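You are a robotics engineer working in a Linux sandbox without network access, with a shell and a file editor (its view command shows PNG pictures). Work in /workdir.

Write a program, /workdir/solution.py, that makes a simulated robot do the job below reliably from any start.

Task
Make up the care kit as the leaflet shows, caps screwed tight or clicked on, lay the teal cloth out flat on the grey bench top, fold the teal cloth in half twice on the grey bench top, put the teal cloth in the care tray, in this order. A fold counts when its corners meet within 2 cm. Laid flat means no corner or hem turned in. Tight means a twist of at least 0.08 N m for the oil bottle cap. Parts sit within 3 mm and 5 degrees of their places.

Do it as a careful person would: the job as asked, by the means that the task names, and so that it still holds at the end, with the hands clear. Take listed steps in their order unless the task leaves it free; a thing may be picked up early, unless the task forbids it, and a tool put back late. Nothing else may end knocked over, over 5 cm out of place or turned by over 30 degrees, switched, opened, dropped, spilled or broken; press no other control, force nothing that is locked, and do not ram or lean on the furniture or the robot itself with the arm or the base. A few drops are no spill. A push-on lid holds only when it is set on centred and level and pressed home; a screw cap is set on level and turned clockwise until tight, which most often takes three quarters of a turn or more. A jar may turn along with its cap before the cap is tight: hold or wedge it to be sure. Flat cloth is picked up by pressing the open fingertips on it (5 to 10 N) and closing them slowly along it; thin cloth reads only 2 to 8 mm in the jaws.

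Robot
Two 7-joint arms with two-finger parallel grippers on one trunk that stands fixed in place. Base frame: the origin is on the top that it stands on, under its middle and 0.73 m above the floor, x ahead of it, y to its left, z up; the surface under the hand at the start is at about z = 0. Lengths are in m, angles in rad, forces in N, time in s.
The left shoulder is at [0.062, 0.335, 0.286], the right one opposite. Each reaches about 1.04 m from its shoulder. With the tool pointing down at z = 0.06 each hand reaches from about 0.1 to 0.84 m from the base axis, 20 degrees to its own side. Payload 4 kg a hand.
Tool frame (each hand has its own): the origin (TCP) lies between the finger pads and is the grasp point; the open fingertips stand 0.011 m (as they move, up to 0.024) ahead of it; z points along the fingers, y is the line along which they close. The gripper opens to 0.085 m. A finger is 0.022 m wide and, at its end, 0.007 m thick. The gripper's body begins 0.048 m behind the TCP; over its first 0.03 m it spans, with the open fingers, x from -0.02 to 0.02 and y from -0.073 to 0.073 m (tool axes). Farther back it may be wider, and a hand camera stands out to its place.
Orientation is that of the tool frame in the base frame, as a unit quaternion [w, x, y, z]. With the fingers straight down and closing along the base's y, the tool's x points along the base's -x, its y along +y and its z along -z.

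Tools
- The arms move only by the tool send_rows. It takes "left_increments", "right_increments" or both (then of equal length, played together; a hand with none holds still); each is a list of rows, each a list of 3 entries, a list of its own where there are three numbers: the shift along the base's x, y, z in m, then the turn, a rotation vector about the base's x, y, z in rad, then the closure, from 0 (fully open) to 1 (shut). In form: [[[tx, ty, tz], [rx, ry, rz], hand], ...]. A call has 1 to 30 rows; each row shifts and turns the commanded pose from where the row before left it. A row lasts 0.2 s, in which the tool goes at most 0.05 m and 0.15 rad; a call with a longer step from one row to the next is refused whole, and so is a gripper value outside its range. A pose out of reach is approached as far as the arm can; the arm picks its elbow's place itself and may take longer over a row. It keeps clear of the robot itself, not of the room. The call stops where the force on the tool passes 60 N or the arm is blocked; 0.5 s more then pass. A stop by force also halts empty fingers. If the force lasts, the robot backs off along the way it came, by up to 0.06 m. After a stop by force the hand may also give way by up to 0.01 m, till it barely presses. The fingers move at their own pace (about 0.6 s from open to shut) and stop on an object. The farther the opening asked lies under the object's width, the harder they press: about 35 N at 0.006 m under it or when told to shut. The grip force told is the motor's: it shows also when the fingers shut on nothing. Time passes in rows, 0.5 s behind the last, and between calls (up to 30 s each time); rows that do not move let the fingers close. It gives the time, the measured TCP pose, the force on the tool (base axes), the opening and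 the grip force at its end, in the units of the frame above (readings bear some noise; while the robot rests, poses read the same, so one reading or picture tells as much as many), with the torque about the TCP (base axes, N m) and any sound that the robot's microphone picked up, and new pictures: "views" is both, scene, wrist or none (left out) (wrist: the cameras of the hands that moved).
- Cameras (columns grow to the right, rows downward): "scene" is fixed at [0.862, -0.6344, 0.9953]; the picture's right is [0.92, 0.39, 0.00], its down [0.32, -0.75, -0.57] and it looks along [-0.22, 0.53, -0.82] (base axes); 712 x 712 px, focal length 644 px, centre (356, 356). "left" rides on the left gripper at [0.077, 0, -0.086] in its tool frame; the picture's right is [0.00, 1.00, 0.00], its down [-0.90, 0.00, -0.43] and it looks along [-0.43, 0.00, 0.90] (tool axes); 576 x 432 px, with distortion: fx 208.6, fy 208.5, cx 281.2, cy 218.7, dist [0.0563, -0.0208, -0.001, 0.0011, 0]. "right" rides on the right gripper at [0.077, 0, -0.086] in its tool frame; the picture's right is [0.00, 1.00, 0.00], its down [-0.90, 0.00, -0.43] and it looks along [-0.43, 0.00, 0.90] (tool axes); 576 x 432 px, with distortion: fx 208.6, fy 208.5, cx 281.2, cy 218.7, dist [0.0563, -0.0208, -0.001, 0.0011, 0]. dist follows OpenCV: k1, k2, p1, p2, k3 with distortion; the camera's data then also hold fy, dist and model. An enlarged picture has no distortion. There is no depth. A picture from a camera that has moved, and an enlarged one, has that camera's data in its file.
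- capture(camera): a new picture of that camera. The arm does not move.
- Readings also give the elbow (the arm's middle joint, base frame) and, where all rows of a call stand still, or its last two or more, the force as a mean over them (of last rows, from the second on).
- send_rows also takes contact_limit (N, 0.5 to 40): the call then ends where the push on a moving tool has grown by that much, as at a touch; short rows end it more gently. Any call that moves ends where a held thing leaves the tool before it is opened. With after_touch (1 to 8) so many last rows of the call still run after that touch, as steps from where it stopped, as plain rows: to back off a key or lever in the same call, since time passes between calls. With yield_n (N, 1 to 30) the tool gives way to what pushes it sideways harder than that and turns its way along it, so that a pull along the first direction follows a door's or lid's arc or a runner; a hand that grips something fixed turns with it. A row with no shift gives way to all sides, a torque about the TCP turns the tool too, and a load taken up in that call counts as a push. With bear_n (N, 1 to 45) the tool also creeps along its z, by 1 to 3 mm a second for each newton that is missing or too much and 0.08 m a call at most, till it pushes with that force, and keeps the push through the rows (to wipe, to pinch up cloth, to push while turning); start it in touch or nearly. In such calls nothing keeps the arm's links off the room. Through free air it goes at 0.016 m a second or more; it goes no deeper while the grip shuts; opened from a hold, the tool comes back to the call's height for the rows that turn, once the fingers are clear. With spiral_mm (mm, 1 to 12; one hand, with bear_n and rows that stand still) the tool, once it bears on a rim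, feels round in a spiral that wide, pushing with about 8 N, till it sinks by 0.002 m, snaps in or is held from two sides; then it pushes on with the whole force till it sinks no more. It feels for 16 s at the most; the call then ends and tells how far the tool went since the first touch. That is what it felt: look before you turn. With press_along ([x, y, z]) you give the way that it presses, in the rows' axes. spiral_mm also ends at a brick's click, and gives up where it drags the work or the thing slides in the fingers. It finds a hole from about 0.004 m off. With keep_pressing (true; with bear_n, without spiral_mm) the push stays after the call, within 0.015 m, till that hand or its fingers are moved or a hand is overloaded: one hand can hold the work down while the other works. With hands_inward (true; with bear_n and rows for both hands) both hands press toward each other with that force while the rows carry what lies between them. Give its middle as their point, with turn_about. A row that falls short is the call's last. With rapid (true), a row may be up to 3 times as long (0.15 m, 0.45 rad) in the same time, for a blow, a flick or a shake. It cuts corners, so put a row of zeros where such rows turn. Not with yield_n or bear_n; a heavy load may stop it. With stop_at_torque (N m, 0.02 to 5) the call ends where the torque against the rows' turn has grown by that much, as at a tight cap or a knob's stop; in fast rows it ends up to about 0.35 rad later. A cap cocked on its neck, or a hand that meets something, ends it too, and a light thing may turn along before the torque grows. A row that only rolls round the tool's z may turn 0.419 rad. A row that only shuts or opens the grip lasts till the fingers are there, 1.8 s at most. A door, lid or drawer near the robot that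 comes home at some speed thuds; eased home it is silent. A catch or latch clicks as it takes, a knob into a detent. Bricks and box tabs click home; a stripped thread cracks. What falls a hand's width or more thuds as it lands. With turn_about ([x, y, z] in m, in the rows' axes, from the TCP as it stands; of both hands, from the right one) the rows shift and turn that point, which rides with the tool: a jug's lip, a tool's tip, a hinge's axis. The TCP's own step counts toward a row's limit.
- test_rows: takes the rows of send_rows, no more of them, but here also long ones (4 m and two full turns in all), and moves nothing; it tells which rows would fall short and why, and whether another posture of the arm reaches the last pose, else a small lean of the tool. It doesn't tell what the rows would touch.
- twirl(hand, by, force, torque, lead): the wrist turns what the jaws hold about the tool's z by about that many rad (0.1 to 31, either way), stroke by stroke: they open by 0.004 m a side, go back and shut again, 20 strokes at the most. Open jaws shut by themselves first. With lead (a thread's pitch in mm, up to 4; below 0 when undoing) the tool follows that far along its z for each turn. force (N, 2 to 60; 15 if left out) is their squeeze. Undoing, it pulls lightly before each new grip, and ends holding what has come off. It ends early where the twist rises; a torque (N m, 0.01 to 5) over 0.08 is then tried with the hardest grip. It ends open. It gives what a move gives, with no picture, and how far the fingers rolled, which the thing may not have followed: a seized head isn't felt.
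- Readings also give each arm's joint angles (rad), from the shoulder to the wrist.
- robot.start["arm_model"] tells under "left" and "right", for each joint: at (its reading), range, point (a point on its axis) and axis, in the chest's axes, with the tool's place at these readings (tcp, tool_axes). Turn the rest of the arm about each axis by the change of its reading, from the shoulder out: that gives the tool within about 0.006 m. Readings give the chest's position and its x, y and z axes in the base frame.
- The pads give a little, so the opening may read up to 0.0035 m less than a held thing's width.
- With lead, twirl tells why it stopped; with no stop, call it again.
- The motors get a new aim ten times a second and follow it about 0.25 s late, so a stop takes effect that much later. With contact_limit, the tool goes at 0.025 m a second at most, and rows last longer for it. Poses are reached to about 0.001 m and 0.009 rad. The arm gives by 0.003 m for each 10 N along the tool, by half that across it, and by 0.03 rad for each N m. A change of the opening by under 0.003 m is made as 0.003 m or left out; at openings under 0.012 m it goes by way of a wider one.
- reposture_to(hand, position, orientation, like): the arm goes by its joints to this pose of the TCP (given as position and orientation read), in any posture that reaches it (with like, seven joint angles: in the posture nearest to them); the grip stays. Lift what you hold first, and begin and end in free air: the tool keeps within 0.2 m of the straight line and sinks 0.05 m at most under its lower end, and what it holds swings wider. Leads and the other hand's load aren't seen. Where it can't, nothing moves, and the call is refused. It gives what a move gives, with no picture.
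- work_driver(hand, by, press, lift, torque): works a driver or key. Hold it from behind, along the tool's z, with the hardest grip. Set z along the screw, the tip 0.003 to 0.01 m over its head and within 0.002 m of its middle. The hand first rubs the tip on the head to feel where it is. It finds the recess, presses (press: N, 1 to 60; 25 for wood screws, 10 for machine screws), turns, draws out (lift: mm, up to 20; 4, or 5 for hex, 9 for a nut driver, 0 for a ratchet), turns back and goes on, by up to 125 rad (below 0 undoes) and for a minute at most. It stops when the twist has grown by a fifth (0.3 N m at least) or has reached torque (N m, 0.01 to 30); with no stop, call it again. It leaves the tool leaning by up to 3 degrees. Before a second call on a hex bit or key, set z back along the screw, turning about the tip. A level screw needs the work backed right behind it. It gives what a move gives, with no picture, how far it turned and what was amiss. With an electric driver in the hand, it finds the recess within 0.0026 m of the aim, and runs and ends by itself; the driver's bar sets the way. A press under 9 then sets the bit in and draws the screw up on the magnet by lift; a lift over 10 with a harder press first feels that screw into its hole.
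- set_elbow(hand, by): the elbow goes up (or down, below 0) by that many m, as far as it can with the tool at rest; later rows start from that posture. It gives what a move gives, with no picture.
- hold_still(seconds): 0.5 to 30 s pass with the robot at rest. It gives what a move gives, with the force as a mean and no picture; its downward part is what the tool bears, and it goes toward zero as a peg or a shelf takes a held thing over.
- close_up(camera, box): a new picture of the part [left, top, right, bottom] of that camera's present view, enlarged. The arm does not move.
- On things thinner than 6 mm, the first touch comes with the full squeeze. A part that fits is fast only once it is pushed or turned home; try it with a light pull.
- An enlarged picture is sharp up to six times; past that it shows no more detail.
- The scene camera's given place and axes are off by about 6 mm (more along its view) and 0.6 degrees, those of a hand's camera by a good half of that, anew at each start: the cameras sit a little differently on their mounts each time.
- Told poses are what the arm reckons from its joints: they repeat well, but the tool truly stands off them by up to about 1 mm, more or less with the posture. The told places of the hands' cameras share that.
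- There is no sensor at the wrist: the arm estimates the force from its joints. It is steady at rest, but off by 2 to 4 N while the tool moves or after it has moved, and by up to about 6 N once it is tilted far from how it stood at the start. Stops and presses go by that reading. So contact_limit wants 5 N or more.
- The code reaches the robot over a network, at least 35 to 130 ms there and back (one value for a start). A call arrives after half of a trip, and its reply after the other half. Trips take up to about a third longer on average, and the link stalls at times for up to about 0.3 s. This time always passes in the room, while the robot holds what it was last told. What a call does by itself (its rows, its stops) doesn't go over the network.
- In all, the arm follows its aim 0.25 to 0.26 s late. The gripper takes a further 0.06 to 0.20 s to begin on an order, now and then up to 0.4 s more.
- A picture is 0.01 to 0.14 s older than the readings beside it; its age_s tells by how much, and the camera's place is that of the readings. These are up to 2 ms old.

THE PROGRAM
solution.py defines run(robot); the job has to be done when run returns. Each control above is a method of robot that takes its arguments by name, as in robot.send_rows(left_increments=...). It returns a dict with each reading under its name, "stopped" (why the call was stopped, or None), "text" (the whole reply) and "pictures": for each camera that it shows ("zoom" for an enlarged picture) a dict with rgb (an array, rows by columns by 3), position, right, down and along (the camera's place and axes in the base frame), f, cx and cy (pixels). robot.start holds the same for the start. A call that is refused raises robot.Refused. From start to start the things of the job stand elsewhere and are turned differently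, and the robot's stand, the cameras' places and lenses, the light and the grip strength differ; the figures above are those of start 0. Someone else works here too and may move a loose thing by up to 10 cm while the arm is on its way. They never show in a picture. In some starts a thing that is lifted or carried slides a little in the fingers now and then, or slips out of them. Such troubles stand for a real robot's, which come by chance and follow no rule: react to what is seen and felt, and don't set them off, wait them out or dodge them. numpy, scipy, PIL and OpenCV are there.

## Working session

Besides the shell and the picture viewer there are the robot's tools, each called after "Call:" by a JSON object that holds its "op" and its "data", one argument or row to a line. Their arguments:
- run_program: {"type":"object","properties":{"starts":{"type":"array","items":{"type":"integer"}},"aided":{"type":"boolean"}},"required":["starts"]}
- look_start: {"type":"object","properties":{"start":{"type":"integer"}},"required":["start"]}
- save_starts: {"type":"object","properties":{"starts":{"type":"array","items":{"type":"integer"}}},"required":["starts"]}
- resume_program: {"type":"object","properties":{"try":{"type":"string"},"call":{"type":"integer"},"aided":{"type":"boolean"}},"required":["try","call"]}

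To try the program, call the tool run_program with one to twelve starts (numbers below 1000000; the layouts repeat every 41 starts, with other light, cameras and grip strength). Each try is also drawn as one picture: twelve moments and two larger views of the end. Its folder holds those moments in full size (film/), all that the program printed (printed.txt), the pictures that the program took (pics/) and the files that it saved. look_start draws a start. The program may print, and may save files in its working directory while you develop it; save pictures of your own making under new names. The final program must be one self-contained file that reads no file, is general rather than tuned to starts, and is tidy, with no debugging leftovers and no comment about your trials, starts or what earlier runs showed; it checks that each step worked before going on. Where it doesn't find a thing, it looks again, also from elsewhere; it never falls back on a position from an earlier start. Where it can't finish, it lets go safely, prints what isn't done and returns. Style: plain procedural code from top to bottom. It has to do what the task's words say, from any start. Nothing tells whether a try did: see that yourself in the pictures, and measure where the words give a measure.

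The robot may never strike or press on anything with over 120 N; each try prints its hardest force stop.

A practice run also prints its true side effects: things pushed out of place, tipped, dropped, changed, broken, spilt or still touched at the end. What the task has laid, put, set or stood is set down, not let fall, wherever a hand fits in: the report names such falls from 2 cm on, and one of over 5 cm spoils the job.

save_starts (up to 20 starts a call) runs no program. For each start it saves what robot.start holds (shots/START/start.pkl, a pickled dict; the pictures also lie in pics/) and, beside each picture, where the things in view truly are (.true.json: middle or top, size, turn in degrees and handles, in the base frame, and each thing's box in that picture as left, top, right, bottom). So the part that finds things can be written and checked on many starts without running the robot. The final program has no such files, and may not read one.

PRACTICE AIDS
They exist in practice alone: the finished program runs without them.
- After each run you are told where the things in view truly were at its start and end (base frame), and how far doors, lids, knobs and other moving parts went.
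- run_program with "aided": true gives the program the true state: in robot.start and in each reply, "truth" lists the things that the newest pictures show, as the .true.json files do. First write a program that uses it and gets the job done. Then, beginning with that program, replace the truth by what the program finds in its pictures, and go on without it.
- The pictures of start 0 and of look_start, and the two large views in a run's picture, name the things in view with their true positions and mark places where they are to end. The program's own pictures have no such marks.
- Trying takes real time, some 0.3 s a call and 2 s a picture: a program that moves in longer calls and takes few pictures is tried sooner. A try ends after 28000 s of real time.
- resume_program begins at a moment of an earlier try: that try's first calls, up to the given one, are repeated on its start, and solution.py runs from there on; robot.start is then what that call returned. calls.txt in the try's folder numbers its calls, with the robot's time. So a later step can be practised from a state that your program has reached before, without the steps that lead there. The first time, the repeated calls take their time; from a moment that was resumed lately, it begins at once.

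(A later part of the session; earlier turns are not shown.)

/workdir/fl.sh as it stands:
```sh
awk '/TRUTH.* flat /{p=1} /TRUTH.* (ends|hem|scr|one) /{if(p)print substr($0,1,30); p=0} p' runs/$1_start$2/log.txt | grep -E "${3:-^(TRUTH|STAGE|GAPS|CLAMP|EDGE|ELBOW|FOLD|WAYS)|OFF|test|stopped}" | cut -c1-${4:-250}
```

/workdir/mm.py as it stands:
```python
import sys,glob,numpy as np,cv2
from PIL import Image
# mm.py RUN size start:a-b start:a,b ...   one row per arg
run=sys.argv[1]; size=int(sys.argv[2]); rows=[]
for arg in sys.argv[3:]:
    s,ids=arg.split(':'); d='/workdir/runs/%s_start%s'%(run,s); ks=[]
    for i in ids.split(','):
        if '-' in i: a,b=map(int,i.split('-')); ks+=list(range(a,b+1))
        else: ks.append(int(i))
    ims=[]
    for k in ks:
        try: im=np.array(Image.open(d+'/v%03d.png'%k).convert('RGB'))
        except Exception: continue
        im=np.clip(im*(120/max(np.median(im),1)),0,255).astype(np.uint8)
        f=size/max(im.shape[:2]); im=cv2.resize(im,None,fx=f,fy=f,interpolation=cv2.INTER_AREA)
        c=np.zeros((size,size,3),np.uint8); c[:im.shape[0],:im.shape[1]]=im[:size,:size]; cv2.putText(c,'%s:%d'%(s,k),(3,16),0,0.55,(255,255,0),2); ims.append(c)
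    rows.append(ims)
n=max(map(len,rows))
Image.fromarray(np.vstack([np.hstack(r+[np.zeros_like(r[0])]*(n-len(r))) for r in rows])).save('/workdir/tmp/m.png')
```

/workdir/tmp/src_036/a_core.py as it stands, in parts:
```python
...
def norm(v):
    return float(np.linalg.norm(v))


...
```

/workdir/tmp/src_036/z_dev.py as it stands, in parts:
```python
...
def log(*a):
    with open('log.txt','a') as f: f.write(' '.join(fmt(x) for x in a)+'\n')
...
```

```bash
cd /workdir && grep -n "arc = " -A2 tmp/src_035/d_fold.py; grep -n "^T = " -A2 tmp/src_035/d_fold.py; grep -n "offset = " tmp/src_035/d_fold.py; cat > stg.py <<'E'
import sys,re,glob,numpy as np
def tup(s): return np.array(eval(s[s.index('(('):s.index('))')+2].replace(') (','),(').replace(' ',',')))
def f(a): return '('+' '.join('%3d'%x for x in np.round(a))+')'
for run in sys.argv[2:]:
  for d in sorted(glob.glob('/workdir/runs/%s_start*'%run),key=lambda d:int(d.split('start')[1])):
    L=open(d+'/log.txt').read().split('\n')
    for i,l in enumerate(L):
        if l.startswith('NEAR'):
            near=1000*np.array(eval(l[5:l.index(']]')+2])); st={}
            for m in L[i:]:
                if m.startswith('STAGE'): st[m.split()[1]]=tup(m)
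                if m.startswith('TRUTH'): st['end']=1000*tup(m); tag=m.split()[2]; break
            if tag!=sys.argv[1] or 'laid' not in st: continue
            H=st['hang']; o=np.argsort(H[:,2]); bot,top=o[:2],o[2:]
            if tag=='fold1':
                top=top[np.argsort(-H[top,1])]; bot=bot[np.argsort(-H[bot,1])]
                print(run,'%2s'%d.split('start')[1],' | '.join('seen%s bot%s%s top%s%s e%s'%(f((near[k]-H[bot[k]])[:2]),*[f((st[s][bot[k]]-H[bot[k]])[:2]) for s in ('laid','end')],*[f(st[s][top[k]]-H[bot[k]]) for s in ('laid','end')],f((st['end'][top[k]]-st['end'][bot[k]])[:2])) for k in (0,1)))
            else:
                r=near[1]; print(run,'%2s'%d.split('start')[1],'bot hang',*[f(H[k]-r) for k in bot],'laid',*[f(st['laid'][k]-r) for k in bot],'end',*[f(st['end'][k]-r) for k in bot],'| top laid',*[f(st['laid'][k]-r) for k in top],'end',*[f(st['end'][k]-r) for k in top])
E
python3 stg.py fold1 035 036; python3 stg.py fold2 035 036
```

```text
73:    arc = ((0.09, 0.04, 0.6), (0.25, 0.093, 1.1), (0.43, 0.124, 1.45), (0.61, 0.124, 1.75), (0.79, 0.097, 2.1),
74-           (0.92, 0.055, 2.45), (0.985, 0.018, T["roll1"] - 0.1), (1, 0, T["roll1"]))
75-    over = [both(first + t * (last - first) + height * (EZ - 0.03 * EY * SIDES),
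5:T = dict(over={1: vec(0.016, 0.019), 2: vec(0.017, 0.022), 4: vec(0.019, 0.027)}, x=vec(0.0155, 0.0175), bite=vec(0.02, 0.022), slant=vec(0.62, 0.8),
6-         mid=1.05, end=0.65, roll0=0.2, roll1=2.85, deep=vec(0.02, 0.028), land=0.011, gap=0.06, short=0.009)
7-SIDES = np.array([[1], [-1]])
195:        offset = (far - first) * (1, -1, 0) + vec(T["short"], 0, T["land"] + 0.002 * layers) - 0.001 * EY * SIDES
035  0 seen( -4  -1) bot(  0   0)( -1   0) top(  0 -11  17)( -9  -5  -1) e( -8  -5) | seen( -1   0) bot(  0  -5)(  0  -4) top(  7  10  28)(-13  -6  -1) e(-13  -2)
035  2 seen( -1   1) bot(  0   0)( -1   1) top( 12  -6  27)(-14   5   1) e(-13   4) | seen(  0  -1) bot(  0   0)(  0   0) top(  6   9  29)( -9   0  -1) e( -9   0)
035  3 seen(  1   1) bot( -1   2)( -1   2) top(  4 -12  22)(  0  -8   0) e(  1 -10) | seen(  2   2) bot(  0  -1)(  0  -1) top( 21   8  28)( 11  -6   6) e( 11  -5)
035  7 seen(  2  -1) bot(  1   0)(  1   1) top(  7 -17  22)(-14 -12   2) e(-15 -13) | seen(  1  -6) bot( -2   1)( -2   0) top( 21   7  15)( -2   1   9) e(  0   1)
035  8 seen( -1   0) bot(  0   1)(  0   1) top(  6 -13  25)(  0  -3   4) e(  0  -4) | seen(  0   2) bot(  0   0)(  0   0) top(  5  11  31)( -1   1   2) e( -1   1)
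035  9 seen( -2  -1) bot( -2   1)( -2   1) top(  2 -23  11)(-19 -13  12) e(-17 -14) | seen( -1  -2) bot(  0   1)( -1   0) top(  9   9  28)( -6   3   4) e( -5   3)
035 11 seen(  0   0) bot( -1   1)( -2   1) top(  3 -11  29)(-25  -7   5) e(-23  -8) | seen( -2  -4) bot( -4   2)( -2   1) top(  9   3  27)(-20  -7  -4) e(-18  -8)
035 15 seen( -2  -1) bot( -1   0)( -1   2) top( -1 -19  14)( -5  -3  -4) e( -4  -5) | seen(  2   1) bot( -1   0)( -1   0) top( 20  11  27)( 15  -1   0) e( 16  -1)
036  4 seen( -1  -1) bot( -4   1)( -4   2) top( 14  -2  23)(  5   3  -1) e(  9   1) | seen( -4 -17) bot( -7   1)( -8   0) top(  8  -3  13)( -4  -7  -5) e(  4  -7)
036  6 seen(  1   2) bot( -8   0)( -9   0) top( 12  -5  24)(  9   1   3) e( 18   1) | seen(  1   8) bot( -2   0)( -2   0) top(  9  20  31)(  3  11   5) e(  5  11)
036  7 seen( -4  -2) bot( -7   0)( -7  -1) top(  5 -15   5)(  4  -9  11) e( 11  -8) | seen(  2   2) bot(  1   0)(  1   0) top(  9  15  29)(  0   6   1) e( -1   6)
036  9 seen( -1   0) bot( -4   0)( -4  -2) top(  8  -3  31)( -6   1   2) e( -2   3) | seen( -6 -14) bot( -4  -2)( -5  -3) top(  4   3  15)( -3  -1  -1) e(  2   2)
036 11 seen(  0  -2) bot(-13   2)(-13   2) top(  7  -8  23)(  4  -5   1) e( 17  -7) | seen( -1  -1) bot( -5   0)( -6   0) top( 19   7  30)( 13  -3   0) e( 19  -3)
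036 12 seen( -2   0) bot( -6   1)( -7   1) top( 10  -2  22)(  2   7  -4) e(  9   6) | seen( -2  -1) bot( -5  -2)( -5  -2) top(  4  13  30)( -3   3   0) e(  2   5)
036 13 seen(  1   0) bot(-10   0)(-10   0) top( 11  -7  21)( 10  -1   3) e( 20  -1) | seen(  1   0) bot( -4  -2)( -4  -2) top(  8  13  30)(  4   1   6) e(  8   3)
036 19 seen(  2   1) bot(-14  -1)(-14   0) top( 18   1  29)(  7   9   0) e( 21   9) | seen(  3   3) bot(  0  -1)(  0  -1) top( 16  15  30)( 10   7   9) e( 10   8)
036 25 seen( -2  -1) bot(-16   1)(-16   1) top( 10  -3  23)(  0   5  -4) e( 16   4) | seen(  0  -3) bot( -4  -1)( -4  -1) top( 12  10  27)(  5   1   2) e(  9   2)
036 29 seen( -6  -1) bot( -9  -1)(-10   0) top(  3  -7  15)( -4   2  -6) e(  6   2) | seen( -2  -6) bot( -2  -1)( -2  -1) top(  6   8  23)(  3  -3   0) e(  5  -2)
035  0 bot hang ( -4  13   2) (  2   3   5) laid ( -5  13   2) (  1   3   5) end ( -5  13   1) (  1   3   1) | top laid ( 11  21  25) ( 14  10  37) end ( 11  10   6) (  0  -4   3)
035  1 bot hang (-10  18  10) (  5   9  18) laid (-10  18  10) (  5   7  15) end (-10  18   9) (  2   4  11) | top laid ( -9 137   6) (  4  13  33) end ( -9 137   6) (  7  -9  26)
035  2 bot hang (  3  13   3) (  2   0   4) laid (  1  14   3) (  1   0   4) end ( -4  19   2) ( -8  10   3) | top laid (  5  20  25) ( 10   9  36) end (  3  10   7) ( -4   3   1)
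035  3 bot hang ( -1  -2   1) ( 10  -2   3) laid ( -1  -2   1) (  9  -4   3) end ( -1  -2   1) (  9  -4   3) | top laid ( 14  10  34) ( 13  10  33) end (  5 -10   7) (-12  -6   2)
035  7 bot hang (-14  20   1) (  0   3   4) laid (-13  18   1) (  2  -1   3) end ( -7  12   1) ( 13 -10   1) | top laid ( 21  14  26) ( 15  17  25) end (  3  -2   1) ( 14  -6   9)
035  8 bot hang ( -2   2   1) (  3   2   5) laid ( -2   2   3) (  3   2   7) end ( -2   2   1) (  2   2   5) | top laid ( 10  10  38) (  5  16  35) end ( -9   2  10) (-11   7  15)
035  9 bot hang ( -8  23   1) (  6   8  12) laid (-10  24   1) (  2   6  11) end (-27  52   1) (-21  36   9) | top laid (  3  20  27) ( 10  11  34) end (-19  40   9) (-24  38  10)
035 11 bot hang ( -7  33   1) (  2   1   5) laid ( -7  33   1) (  3   1   7) end ( -7  33   1) (  1   2   4) | top laid (  9  25  19) ( 13  11  35) end (  9  18   7) ( -8   9   2)
035 15 bot hang (  6  -1   4) (  2   4   6) laid (  4   0   5) (  0   3   7) end (  4  -1   3) (  0   3   4) | top laid (  4  21  22) (  4  16  30) end (  0  14  11) (  4  -6  12)
036  4 bot hang (  0   1   2) (  2   8   3) laid (-12  -1   2) (-11   5   3) end (-11  -2   2) (-10   5   2) | top laid ( 19  11  32) ( 17  14  30) end ( 12  -4   8) ( -8   1   4)
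036  6 bot hang (  1  -2   2) (  0  16   4) laid ( -3  -4   2) ( -5  14   4) end ( -9   6   2) (-12  28   2) | top laid (  9  18  28) (  0  18  33) end (-15  26   3) (-14  18   7)
036  7 bot hang (  4   8  11) ( 11  18  20) laid (  0   7   7) (  2  18  15) end (  0   8   8) (  1  13  15) | top laid ( 12  15  32) (  2  20  32) end (  2  11  16) ( -3  13  19)
036  9 bot hang (  4   4   1) (  3   1   3) laid (  3   2   1) (  2  -2   4) end (  3   2   1) (  2  -2   1) | top laid ( 12  17  33) (  3  21  35) end ( -4   8   4) (  5  -2   2)
036 11 bot hang (  1   1   2) (  9  19   3) laid (  0   1   2) (  9  19   3) end ( -5   4   2) (  3  29   3) | top laid ( 70  91  31) (  4  17  28) end ( 72  98  31) ( -1  18   4)
036 12 bot hang ( -3  11   1) (  3   1   3) laid (-18  18   1) (-13   7   3) end (-27  39   1) (-23  28   2) | top laid ( 10  14  35) (  2  20  32) end (-15  26   7) (-19  33   3)
036 13 bot hang ( -1  -1   1) (  1  20   4) laid ( -3  -1   1) ( -3  20   4) end ( -2  -4   1) ( -3  19   5) | top laid ( 10  22  25) (  5  22  30) end (  3  12   3) (  9   0   5)
036 19 bot hang ( -9  20   1) ( -1  -2   1) laid (-16  23   1) ( -3  -2   1) end (-17  24   1) ( -4  -2   2) | top laid ( 11  18  26) (  0  19  32) end (  5   8   2) (  1  -2   5)
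036 25 bot hang (  1  20   2) (  3   5   7) laid ( -2  20   3) (  1   5   8) end (-11  33   2) ( -7  14   6) | top laid (  8  22  27) (  7  20  31) end (-10  35   3) ( -6  20   5)
036 29 bot hang (  2  10   5) (  2   4   6) laid ( -1   8   5) (  0   2   6) end (-21  40   4) (-19  32   6) | top laid ( 11  20  27) (  8  20  30) end (-18  40   4) (-11  30   4)
```

```bash
cd /workdir && for d in runs/029_start*; do echo $d $(grep -E "^TRUTH" $d/log.txt | awk '{print $3, $8,$9,$10,$11,$12,$13}' | grep -E "fold2|end |stow|tray" | tr -d '[],' | sed 's/\.0//g' | tr '\n' ';'); done; grep -hE "^STAGE" runs/036_start9/log.txt | tail -14 | cut -c1-150
```

```text
runs/029_start0 stow 7 15 17 20 21 35;end 15 29 34 43 59 72;
runs/029_start1
runs/029_start10
runs/029_start12
runs/029_start13
runs/029_start15 stow 6 6 10 13 19 21;end 12 17 19 22 34 34;
runs/029_start2
runs/029_start4
runs/029_start6
runs/029_start7
runs/029_start8
runs/029_start9
STAGE laid 13 ((417 -172 13) (698 -139 1) (703 70 1) (420 115 2)) (209 283 287 287 375 377)
STAGE clamped 22 ((469 -241 11) (754 -233 15) (756 45 26) (469 46 1)) (278 285 287 288 399 405)
STAGE hang 24 ((466 -242 12) (607 -235 126) (610 47 128) (469 46 1)) (181 190 282 288 337 343)
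STAGE laid 25 ((462 -244 11) (470 -239 27) (477 43 32) (465 46 1)) (19 33 282 286 288 290)
STAGE clamped 30 ((759 -84 22) (754 -85 22) (469 -103 4) (470 -100 1)) (4 5 285 286 290 291)
STAGE hang 32 ((608 -84 135) (608 -88 129) (469 -103 3) (470 -100 1)) (4 7 188 189 193 193)
STAGE laid 33 ((469 -83 35) (478 -87 33) (468 -106 4) (469 -102 1)) (5 10 36 36 39 39)
STAGE clamped 38 ((774 -90 22) (756 -98 25) (766 -94 22) (764 -90 17)) (7 9 11 11 14 20)
STAGE hang 39 ((509 237 219) (507 218 211) (509 228 215) (509 233 210)) (7 10 10 11 15 21)
STAGE laid 40 ((669 237 39) (651 227 42) (661 232 39) (660 234 34)) (5 9 11 12 14 21)
STAGE hang 46 ((793 -201 315) (773 -201 288) (786 55 241) (794 49 267)) (28 34 252 255 261 267)
STAGE laid 47 ((492 -201 15) (458 -210 2) (504 52 5) (488 54 20)) (22 37 253 255 266 266)
STAGE hang 49 ((382 -130 304) (364 -139 280) (356 0 80) (370 63 277)) (31 195 202 207 244 260)
STAGE laid 50 ((700 -129 16) (680 -142 4) (469 -29 1) (685 80 1)) (27 210 222 239 242 252)
```

```bash
cd /workdir && for s in 6 7 9 12 13 19 25 29; do echo "== $s"; ./fl.sh 036 $s '^(STAGE|TRUTH|WAYSIN|  snap)' 170 | awk '/fold2/{p=1} p' | grep -vE "slid4" | tail -12 | grep -E "STAGE|TRUTH|WAYSIN"; done
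```

```text
== 6
STAGE clamped 50 ((746 -93 16) (744 -93 16) (767 -83 12) (757 -96 22)) (2 13 15 19 24 25)
WAYSIN ((-1.1 (0.55 0.55) -0.1576 0.0065 0.0367 0.0) (-0.97 (0.42 0.55) -0.1576 0.0065 0.0239 0.0))
STAGE hang 51 ((507 197 208) (507 200 203) (514 223 220) (509 203 222)) (6 15 19 21 29 29)
STAGE laid 52 ((638 187 31) (640 188 30) (668 192 31) (657 183 43)) (2 19 22 23 28 30)
TRUTH 6 end A0.26 0.27 0.026 pairs [3.0, 18.0, 20.0, 21.0, 31.0, 34.0] ((0.642 0.178 0.019) (0.645 0.179 0.018) (0.674 0.173 0.01) (0.66 0.173 0.026))
TRUTH 6 one A0.27 0.27 0.026 p
== 7
STAGE clamped 39 ((759 -80 22) (760 -78 22) (760 -80 25) (762 -75 19)) (2 3 4 5 7 8)
WAYSIN ((-1.1 (0.55 0.55) -0.0026 0.0065 0.0393 0.0) (-0.97 (0.42 0.55) -0.0026 0.0065 0.0265 0.0))
STAGE hang 40 ((471 234 211) (471 236 210) (471 236 214) (473 244 212)) (2 4 4 8 8 10)
STAGE laid 41 ((618 236 40) (619 239 38) (622 238 42) (625 241 36)) (4 5 5 7 7 9)
TRUTH 7 end A0.23 0.23 0.034 pairs [3.0, 4.0, 5.0, 9.0, 10.0, 10.0] ((0.628 0.214 0.019) (0.631 0.222 0.014) (0.634 0.22 0.015) (0.634 0.219 0.012))
TRUTH 7 one A0.24 0.23 0.034 p
== 9
STAGE clamped 38 ((774 -90 22) (756 -98 25) (766 -94 22) (764 -90 17)) (7 9 11 11 14 20)
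WAYSIN ((-0.7458 (0.55 0.55) 0.0227 0.0061 0.0399 0.0799) (-0.6158 (0.42 0.55) 0.0227 0.0061 0.0272 0.0799))
STAGE hang 39 ((509 237 219) (507 218 211) (509 228 215) (509 233 210)) (7 10 10 11 15 21)
STAGE laid 40 ((669 237 39) (651 227 42) (661 232 39) (660 234 34)) (5 9 11 12 14 21)
TRUTH 9 end A0.24 0.25 0.035 pairs [9.0, 11.0, 14.0, 17.0, 20.0, 29.0] ((0.678 0.228 0.007) (0.662 0.208 0.021) (0.67 0.211 0.014) (0.668 0.219 0.01))
TRUTH 9 one A0.25 0.25 0.035 p
== 12
STAGE clamped 41 ((768 -86 17) (768 -94 27) (768 -92 25) (757 -93 22)) (3 10 11 12 13 14)
WAYSIN ((-1.1 (0.55 0.55) 0.0921 0.0043 0.0362 0.0) (-0.97 (0.55 0.42) 0.0921 0.0043 0.0235 0.0))
STAGE hang 42 ((403 172 210) (403 161 218) (403 164 217) (403 158 208)) (3 10 11 11 14 14)
STAGE laid 43 ((555 186 33) (554 180 44) (555 182 41) (544 178 38)) (4 9 12 12 13 14)
TRUTH 12 end A0.24 0.24 0.033 pairs [8.0, 9.0, 9.0, 9.0, 11.0, 16.0] ((0.557 0.162 0.007) (0.565 0.164 0.01) (0.561 0.157 0.013) (0.552 0.156 0.007))
TRUTH 12 one A0.25 0.24 0.033 
== 13
STAGE clamped 49 ((748 -121 18) (765 -116 18) (760 -121 21) (740 -126 20)) (8 10 12 18 21 27)
WAYSIN ((-0.85 (0.3 0.55) -0.1108 0.0061 0.0175 0.0) (-0.5897 (0.3 0.65) -0.1108 0.0023 0.0278 0.0))
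STAGE hang 50 ((452 139 212) (456 156 223) (455 149 224) (450 131 206)) (7 10 16 21 26 31)
STAGE laid 51 ((600 129 36) (619 135 35) (613 131 39) (589 126 36)) (8 11 13 20 25 31)
TRUTH 13 end A0.26 0.26 0.027 pairs [4.0, 19.0, 25.0, 26.0, 28.0, 31.0] ((0.601 0.119 0.023) (0.624 0.131 0.018) (0.621 0.114 0.009) (0.597 0.117 0.023))
TRUTH 13 one A0.26 0.26 0.027 
== 19
STAGE clamped 48 ((744 -92 15) (758 -76 6) (771 -75 9) (765 -79 9)) (7 8 13 23 25 32)
WAYSIN ((-1.1 (0.55 0.55) -0.3843 0.0065 0.0449 0.0) (-0.97 (0.55 0.42) -0.3843 0.0065 0.032 0.0))
STAGE hang 49 ((473 198 187) (487 215 205) (491 221 215) (490 217 213)) (5 9 12 28 36 40)
STAGE laid 50 ((599 160 25) (627 158 26) (638 155 30) (633 155 30)) (5 8 12 28 35 40)
TRUTH 19 end A0.24 0.24 0.05 pairs [15.0, 18.0, 21.0, 24.0, 39.0, 45.0] ((0.655 0.195 0.012) (0.671 0.209 0.024) (0.68 0.219 0.04) (0.668 0.201 0.008))
TRUTH 19 one A0.25 0.24 0.05 p
== 25
STAGE clamped 44 ((764 -84 21) (768 -85 24) (746 -90 22) (744 -91 22)) (2 5 19 21 23 25)
WAYSIN ((-0.5691 (0.55 0.55) 0.0167 0.0049 0.039 0.2084) (-0.4391 (0.42 0.55) 0.0167 0.0049 0.0273 0.2084))
STAGE hang 45 ((506 287 217) (505 286 220) (503 270 206) (503 269 204)) (2 3 20 21 22 23)
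STAGE laid 46 ((658 286 37) (660 286 41) (638 281 35) (636 280 34)) (2 4 21 23 23 26)
TRUTH 25 end A0.26 0.27 0.032 pairs [2.0, 19.0, 21.0, 22.0, 35.0, 37.0] ((0.672 0.267 0.016) (0.68 0.284 0.016) (0.652 0.264 0.012) (0.651 0.262 0.011))
TRUTH 25 one A0.27 0.27 0.032 
== 29
STAGE clamped 39 ((767 -117 16) (750 -125 20) (750 -127 21) (760 -125 21)) (2 10 10 12 19 20)
WAYSIN ((-0.85 (0.3 0.55) 0.1414 0.0058 0.0181 0.0) (-0.5897 (0.3 0.65) 0.1414 0.0023 0.0285 0.0))
STAGE hang 40 ((480 164 210) (481 147 206) (481 145 207) (482 154 213)) (2 10 11 11 17 19)
STAGE laid 41 ((636 184 30) (622 173 36) (621 171 37) (631 176 36)) (2 9 11 11 19 21)
TRUTH 29 end A0.24 0.24 0.045 pairs [7.0, 9.0, 16.0, 18.0, 22.0, 25.0] ((0.64 0.176 0.008) (0.627 0.155 0.011) (0.634 0.155 0.009) (0.642 0.159 0.012))
TRUTH 29 one A0.25 0.24 0.045 
```

```bash
cd /workdir && python3 mm.py 036 300 6:50-54 9:38-42 25:44-48 29:39-43
```

```text
(no output)
```

View /workdir/tmp/m.png

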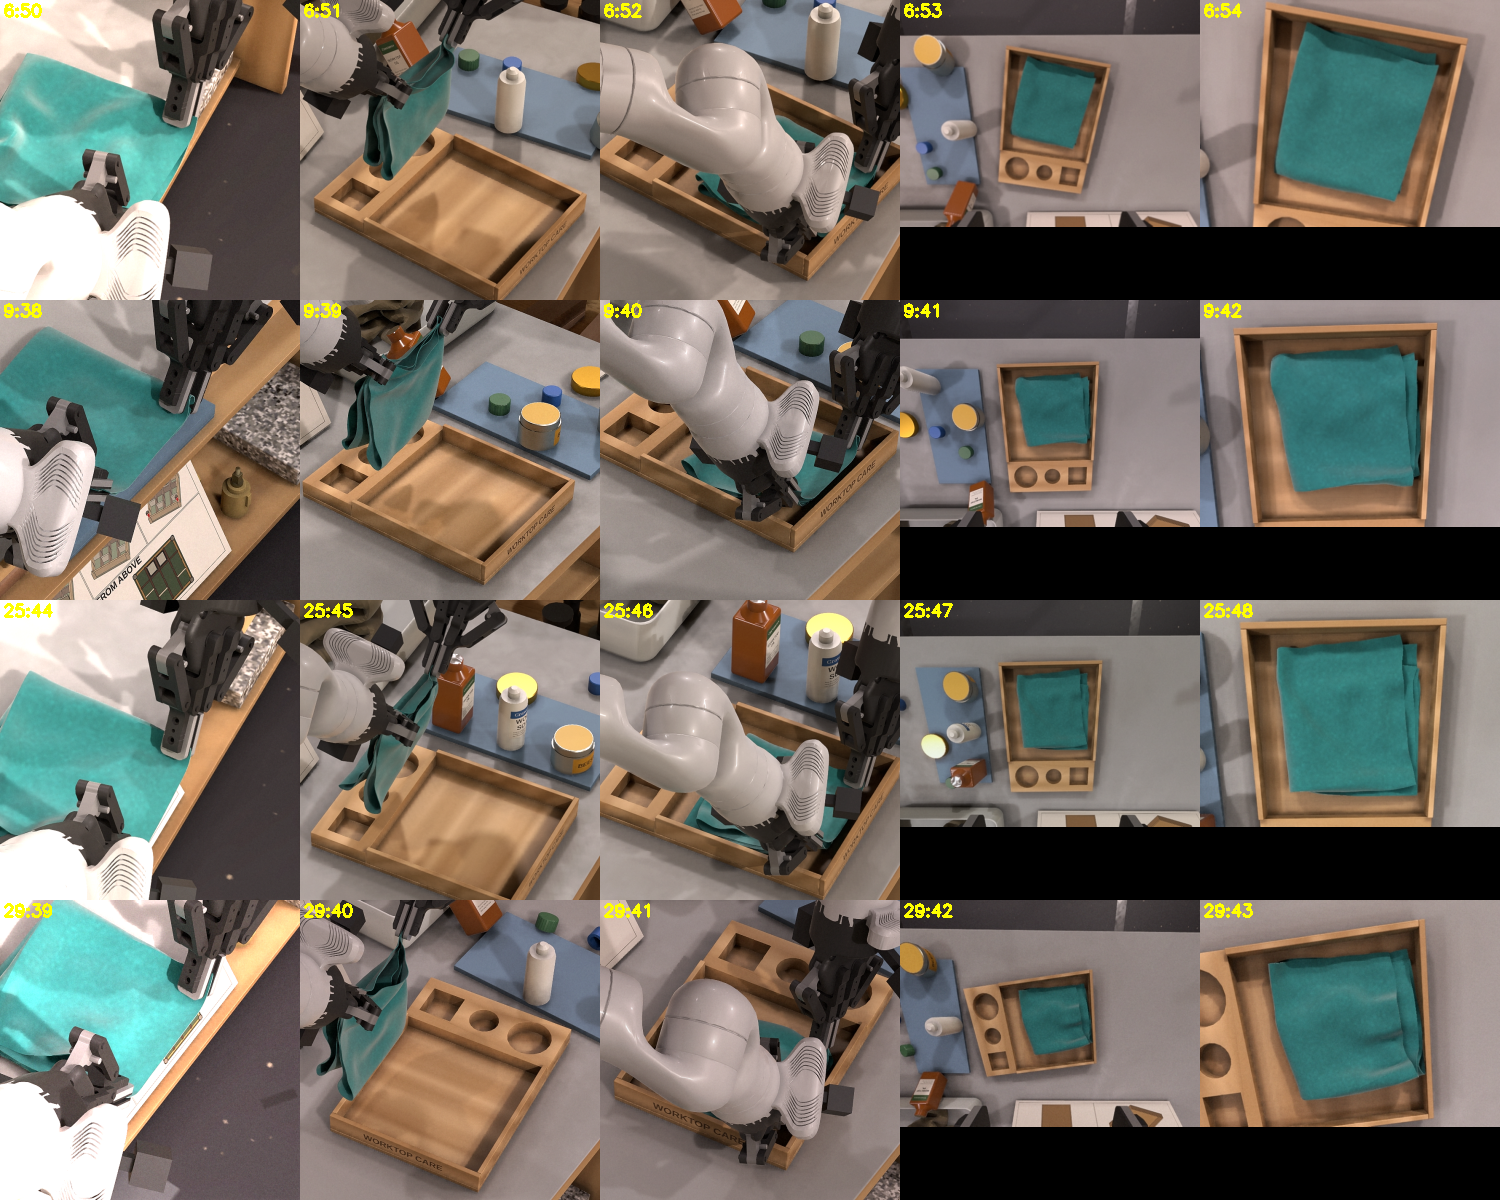

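```bash
cd /workdir && for r in 021 022 029 031 032 033 034; do for d in runs/${r}_start*; do [ -f $d/log.txt ] && grep -E "^TRUTH" $d/log.txt | awk -v d=$d '{a=substr($4,2)+0; if(a>0.45&&a<0.56&&$9+0<60&&$10+0>240) print d,$3,$4,$8,$9,$10,$11,$12,$13}'; done; done | tr -d '[],' | sed 's/\.0 / /g' | awk '!s[$1 $4 $5]++' | head -70; ls tmp | head -40
```

```text
runs/021_start9 fold A0.51 1 5 291 292 296 296.0
runs/029_start1 bad1 A0.50 13 18 287 292 298 303.0
runs/029_start2 bad1 A0.47 6 14 286 290 297 301.0
runs/029_start6 hem A0.47 23 30 262 271 291 300.0
runs/029_start9 bad1 A0.49 4 14 288 292 292 296.0
runs/031_start1 fold1 A0.50 22 37 265 278 281 291.0
runs/031_start1 turned A0.50 22 33 268 282 283 295.0
runs/031_start1 slid2 A0.46 22 46 262 271 275 287.0
runs/031_start15 fold1 A0.50 17 21 278 280 288 289.0
runs/031_start15 turned A0.51 18 21 280 281 290 291.0
runs/031_start15 slid2 A0.49 18 26 265 274 276 286.0
runs/031_start2 fold1 A0.50 19 26 275 280 290 295.0
runs/031_start2 turned A0.50 17 28 277 282 291 296.0
runs/031_start2 slid2 A0.49 18 29 273 281 287 296.0
runs/031_start3 fold1 A0.47 4 29 284 286 290 291.0
runs/031_start3 turned A0.47 4 28 287 290 291 294.0
runs/031_start3 slid2 A0.46 4 27 284 286 288 290.0
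runs/031_start7 fold1 A0.50 13 16 280 284 290 295.0
runs/031_start7 turned A0.50 14 15 282 286 291 295.0
runs/031_start7 slid2 A0.48 15 16 268 277 277 286.0
runs/033_start0 fold1 A0.50 5 40 260 264 295 299.0
runs/033_start0 slid2 A0.51 5 39 265 269 298 302.0
runs/033_start0 slid2 A0.51 6 43 265 270 297 302.0
runs/033_start2 fold1 A0.50 7 37 261 268 292 299.0
runs/033_start2 slid2 A0.51 6 37 266 272 296 302.0
runs/033_start2 slid2 A0.51 6 35 268 274 294 300.0
runs/034_start1 fold1 A0.51 12 19 279 280 287 288.0
runs/034_start1 slid2 A0.51 10 23 284 286 294 296.0
runs/034_start11 fold1 A0.51 5 24 285 287 289 292.0
runs/034_start11 slid2 A0.51 5 34 284 288 294 298.0
runs/034_start11 slid2 A0.51 4 33 285 287 294 297.0
runs/034_start11 fold2 A0.47 7 33 274 278 284 288.0
runs/034_start11 hem A0.48 37 40 253 265 277 292.0
runs/034_start13 fold1 A0.49 13 17 285 289 290 295.0
runs/034_start13 slid2 A0.50 15 15 288 292 293 297.0
runs/034_start13 slid2 A0.50 15 16 289 292 293 298.0
runs/034_start19 fold1 A0.49 10 10 279 288 288 297.0
runs/034_start19 slid2 A0.50 8 9 282 289 290 297.0
runs/034_start19 slid2 A0.50 7 9 283 289 292 297.0
runs/034_start19 fold2 A0.49 5 9 280 284 286 290.0
runs/034_start2 fold1 A0.50 12 17 280 285 287 292.0
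runs/034_start2 slid2 A0.50 14 16 276 280 284 288.0
runs/034_start2 slid2 A0.50 14 18 282 285 290 293.0
runs/034_start7 fold1 A0.52 14 29 291 291 292 293.0
runs/034_start7 slid2 A0.52 15 27 291 293 293 294.0
runs/034_start8 fold1 A0.52 14 25 284 288 290 296.0
runs/034_start8 slid2 A0.51 16 29 276 282 287 295.0
runs/034_start8 slid2 A0.52 16 31 281 288 295 303.0
an.py
an2.py
an3.py
bias.py
edge.py
el.py
el2.py
el3.py
hand.py
m.png
m1.png
m2.png
mock
parts.pkl
set.pkl
set2.pkl
solution_kit019.py
src_016
src_019
src_021
src_022
src_026
src_029
src_031
src_032
src_033
src_034
src_035
src_036
t1.py
t10.py
t11.py
t12.py
t2.py
t20.py
t3.py
t4.py
t5.py
t6.py
t7.py
```

```bash
cd /workdir && cat > lay3.py <<'E'
import sys,re,glob,numpy as np
def tup(s): return np.array(eval(s[s.index('(('):s.index('))')+2].replace(') (','),(').replace(' ',',')),float)
def f(a): return '('+' '.join('%3d'%x for x in np.round(a))+')'
rows={}
for run in sys.argv[1:]:
  for d in sorted(glob.glob('/workdir/runs/%s_start*'%run),key=lambda d:int(d.split('start')[1])):
    L=open(d+'/log.txt').read().split('\n'); ev=[]
    for l in L:
        if l.startswith('TRUTH'): ev.append((l.split()[2],1000*tup(l)))
        elif l.startswith('STAGE'): ev.append((l.split()[1],tup(l)))
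        elif l.startswith('WAYSIN'): ev.append(('way',float(re.search(r'\) (\S+)',l).group(1))))
    for i,(t,C) in enumerate(ev):
        if t!='fold1': continue
        H=[c for n,c in ev[:i] if n=='hang'][-1]; o=np.argsort(H[:,2]); bot,top=o[:2],o[2:]
        top=top[np.argsort(-H[top,1])]; bot=bot[np.argsort(-H[bot,1])]
        lay=[bot[0],top[0],top[1],bot[1]]   # layers 1..4 from the bottom
        rest=ev[i+1:]; names=[n for n,_ in rest]
        if 'flat' in names: rest=rest[:names.index('flat')]; names=names[:len(rest)]
        if 'fold2' not in names: continue
        e1=C[top[0]]-C[bot[0]]; e2=C[top[1]]-C[bot[1]]
        # u outward across fold 1, v outward along it
        out={'f1':np.array([[-e1[0],e1[1]],[-e2[0],-e2[1]]])}
        F=rest[names.index('fold2')][1][lay]; out['f2']=np.column_stack([-F[:,1],-F[:,0],F[:,2]])
        k=names.index('fold2')
        if 'end' in names:
            k2=names.index('end'); seg=rest[k:k2+1]; a=[c for n,c in seg if n=='way'][-1]; w=np.array([np.cos(a),np.sin(a)]); r=np.array([w[1],-w[0]])
            for n in ('slid4','clamped'):
                X=[c for m,c in seg if m==n][-1][lay]; out[n]=np.column_stack([X[:,0],-X[:,1],X[:,2]])
            for n in ('laid','end'):
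                X=[c for m,c in seg if m==n][-1][lay]; out[n]=np.column_stack([X[:,:2]@w,X[:,:2]@r,X[:,2]])
        s='%s %2s e(2-1)%s e(3-4)%s'%(run,d.split('start')[1],f(out['f1'][0]),f(out['f1'][1]))
        for n in ('f2','clamped','end'):
            if n in out:
                X=out[n]-np.r_[out[n][0,:2],0]; mx=max(np.linalg.norm(a-b) for a in X for b in X)
                s+=' |%s u%s v%s %d'%(n[:2],f(X[1:,0]),f(X[1:,1]),mx)
                if mx<55: rows.setdefault(n,[]).append((out['f1'],X,out))
        print(s)
np.set_printoptions(precision=1,suppress=True,linewidth=200)
R=rows['f2']
A=np.array([[*(X[1,:2]-e[0]),*(X[2,:2]-X[3,:2]-e[1]),*((X[2,:2]+X[3,:2]-X[1,:2])/2)] for e,X,_ in R])
print('fold2: d(2-1) u v, d(3-4) u v, top pair - bottom pair u v\n',A.mean(0),A.std(0))
for a,b in (('f2','slid4'),('slid4','clamped'),('clamped','laid'),('laid','end'),('f2','end')):
    D=np.array([(o[b]-o[a])[:,:2]-(o[b]-o[a])[:,:2].mean(0) for _,_,o in rows['end']])
    print(a,b,len(D),'u',D[:,:,0].mean(0),D[:,:,0].std(0),'v',D[:,:,1].mean(0),D[:,:,1].std(0))
E
python3 lay3.py 034 035 036
```

```text
034  8 e(2-1)( 24  -7) e(3-4)( 13   5) |f2 u( 28  28  10) v(-14   4  -6) 31 |cl u( 21  19   3) v(-23 -10 -12) 33 |en u( 92  87  73) v(115 129 122) 158
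034 11 e(2-1)( 23  -5) e(3-4)(  4   3) |f2 u( 31   7   4) v(-11 -288 -283) 288
034 13 e(2-1)( 12   5) e(3-4)( 16  -4) |f2 u( 12  17   5) v(  6   9  10) 19 |cl u(  6   9   0) v( -3   1   1) 26 |en u( 72  78  68) v(157 157 151) 175
034 19 e(2-1)(  4   9) e(3-4)(  5  -9) |f2 u(  4 -13 -14) v(  3 -280 -286) 289
035  0 e(2-1)(  8  -5) e(3-4)( 13   2) |f2 u( 10  17   3) v( -6  -5 -16) 18 |cl u( 13  20   9) v( -4  -3 -11) 20 |en u( 15  18   9) v( -5  -5 -15) 20
035  1 e(2-1)(  9  -8) e(3-4)(-31  13) |f2 u( 14 -119  27) v(-12  -1 -17) 148 |cl u( 15 -116  32) v(-14 -27 -10) 149 |en u( 22 -117  35) v( 74  40  73) 156
035  2 e(2-1)( 13   4) e(3-4)(  9   0) |f2 u(  9  16   9) v(  4   0  -7) 16 |cl u(  8  17  13) v(  3   1  -6) 18 |en u(  8  14  12) v(  4   3 -13) 17
035  3 e(2-1)( -1 -10) e(3-4)(-11   5) |f2 u(  1   3   7) v(-10  11  -6) 21 |cl u(  2   2   8) v( -5  12   1) 23 |en u(  2   4   5) v(-12   9  -9) 20
035  7 e(2-1)( 15 -13) e(3-4)(  0  -1) |f2 u( 22  14  18) v(-20 -10 -21) 29 |cl u( 22  13  22) v(-13 -10 -14) 28 |en u(-18  65  72) v( 62 100  91) 119
035  8 e(2-1)(  0  -4) e(3-4)(  1  -1) |f2 u(  0   0  -5) v( -4   7   9) 17 |cl u(  3   4   3) v( -2   6  12) 20 |en u(  4   5   8) v( -7  -4   1) 13
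035  9 e(2-1)( 17 -14) e(3-4)(  5  -3) |f2 u( 16  14  12) v( -6  -3  -8) 18 |cl u( 18  13  17) v( -5  -1  -9) 19 |en u( 12   7  11) v( -8  -4 -22) 27
035 11 e(2-1)( 23  -8) e(3-4)( 18   8) |f2 u( 31  24  15) v( -8   1 -16) 32 |cl u( 24  20  18) v(-24  -6 -19) 34 |en u( 68  67  65) v(126 134 112) 149
035 15 e(2-1)(  4  -5) e(3-4)(-16   1) |f2 u(  4 -11   9) v( -3   1  -4) 20 |cl u(  3 -10  11) v(  0   5  -3) 22 |en u(  4  -7  14) v(  2   0 -12) 24
036  4 e(2-1)( -9   1) e(3-4)( -4   7) |f2 u( -7  -3   2) v( -1  -3 -23) 24 |cl u( -6  -1   9) v(  2   4 -12) 22 |en u( -1   2 -68) v( -1   0 -48) 84
036  6 e(2-1)(-18   1) e(3-4)( -5 -11) |f2 u(-23 -21 -13) v(  3   6   5) 23 |cl u(-23 -21 -10) v( 10  10  13) 25 |en u(-30 -32 -14) v( -1   0   2) 33
036  7 e(2-1)(-11  -8) e(3-4)(  1  -6) |f2 u( -5  -3  -5) v( -1  -2   3) 12 |cl u( -3  -2  -2) v(  5   3   5) 8 |en u( -6  -3   0) v(  5  -3  -1) 10
036  9 e(2-1)(  2   3) e(3-4)( -2  -2) |f2 u(  4  -6   4) v(  1   7  -2) 13 |cl u(  2  -8  10) v(  4   8   0) 19 |en u(  2  -6  10) v(  8  11  -9) 29
036 11 e(2-1)(-17  -7) e(3-4)(-19   3) |f2 u(-25 -94 -14) v( -8 -77  -4) 124 |cl u(-23 -88  -7) v( -2 -56  -2) 104 |en u(-19 -146  -6) v(-12 -17 -11) 147
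036 12 e(2-1)( -9   6) e(3-4)( -2  -5) |f2 u(-11   2  -5) v(  4  -8  -4) 18 |cl u(-11   0   0) v(  7   6   8) 13 |en u( -6   4   8) v(  6   5  -1) 15
036 13 e(2-1)(-20  -1) e(3-4)( -8  -3) |f2 u(-23 -16  -4) v(  1  -5 -11) 23 |cl u(-20 -12   5) v(  5   0  -5) 27 |en u(-24 -20   1) v(  0  -3 -17) 30
036 19 e(2-1)(-21   9) e(3-4)(-10  -8) |f2 u(-26 -10   0) v( 13  -9  -5) 31 |cl u(-21  -7   6) v( 13  -3  -4) 32 |en u(-10   0   4) v( 10  -9 -21) 44
036 25 e(2-1)(-16   4) e(3-4)( -9  -2) |f2 u(-19 -21  -6) v(  4   3  -1) 21 |cl u(-20 -18   4) v(  7   6   1) 24 |en u(-21 -20   8) v(  5   3 -17) 36
036 29 e(2-1)( -6   2) e(3-4)( -5   2) |f2 u( -8  -9   1) v(  2  -1  -8) 13 |cl u(-10 -10   7) v(  2   0  -8) 20 |en u( -8 -15   0) v(  3   2 -17) 24
fold2: d(2-1) u v, d(3-4) u v, top pair - bottom pair u v
 [ 0.4  0.3 -1.4  6.8  2.  -1.9] [3.8 3.6 4.8 4.1 4.  6.6]
f2 slid4 14 u [-1.8 -0.5  0.1  2.2] [1.4 1.2 1.2 1.3] v [-0.2  0.6  0.9 -1.3] [1.9 1.4 2.1 2.2]
slid4 clamped 14 u [ 0.1 -0.4 -0.9  1.3] [1.3 1.3 1.3 1.3] v [-2.2 -0.3  0.1  2.4] [1.2 1.4 1.5 1.5]
clamped laid 14 u [ 1.3 -1.1 -0.9  0.7] [0.9 2.6 2.  1.3] v [ 0.4  0.1 -0.1 -0.4] [0.8 1.7 1.3 1.2]
laid end 14 u [-0.9  1.7 -0.2 -0.6] [3.  4.5 2.5 3. ] v [ 3.5  1.7  0.9 -6.1] [2.3 3.3 2.8 3.4]
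f2 end 14 u [-1.3 -0.4 -1.9  3.7] [3.3 3.1 2.4 3.6] v [ 1.5  2.1  1.8 -5.4] [2.5 2.6 3.6 4. ]
```

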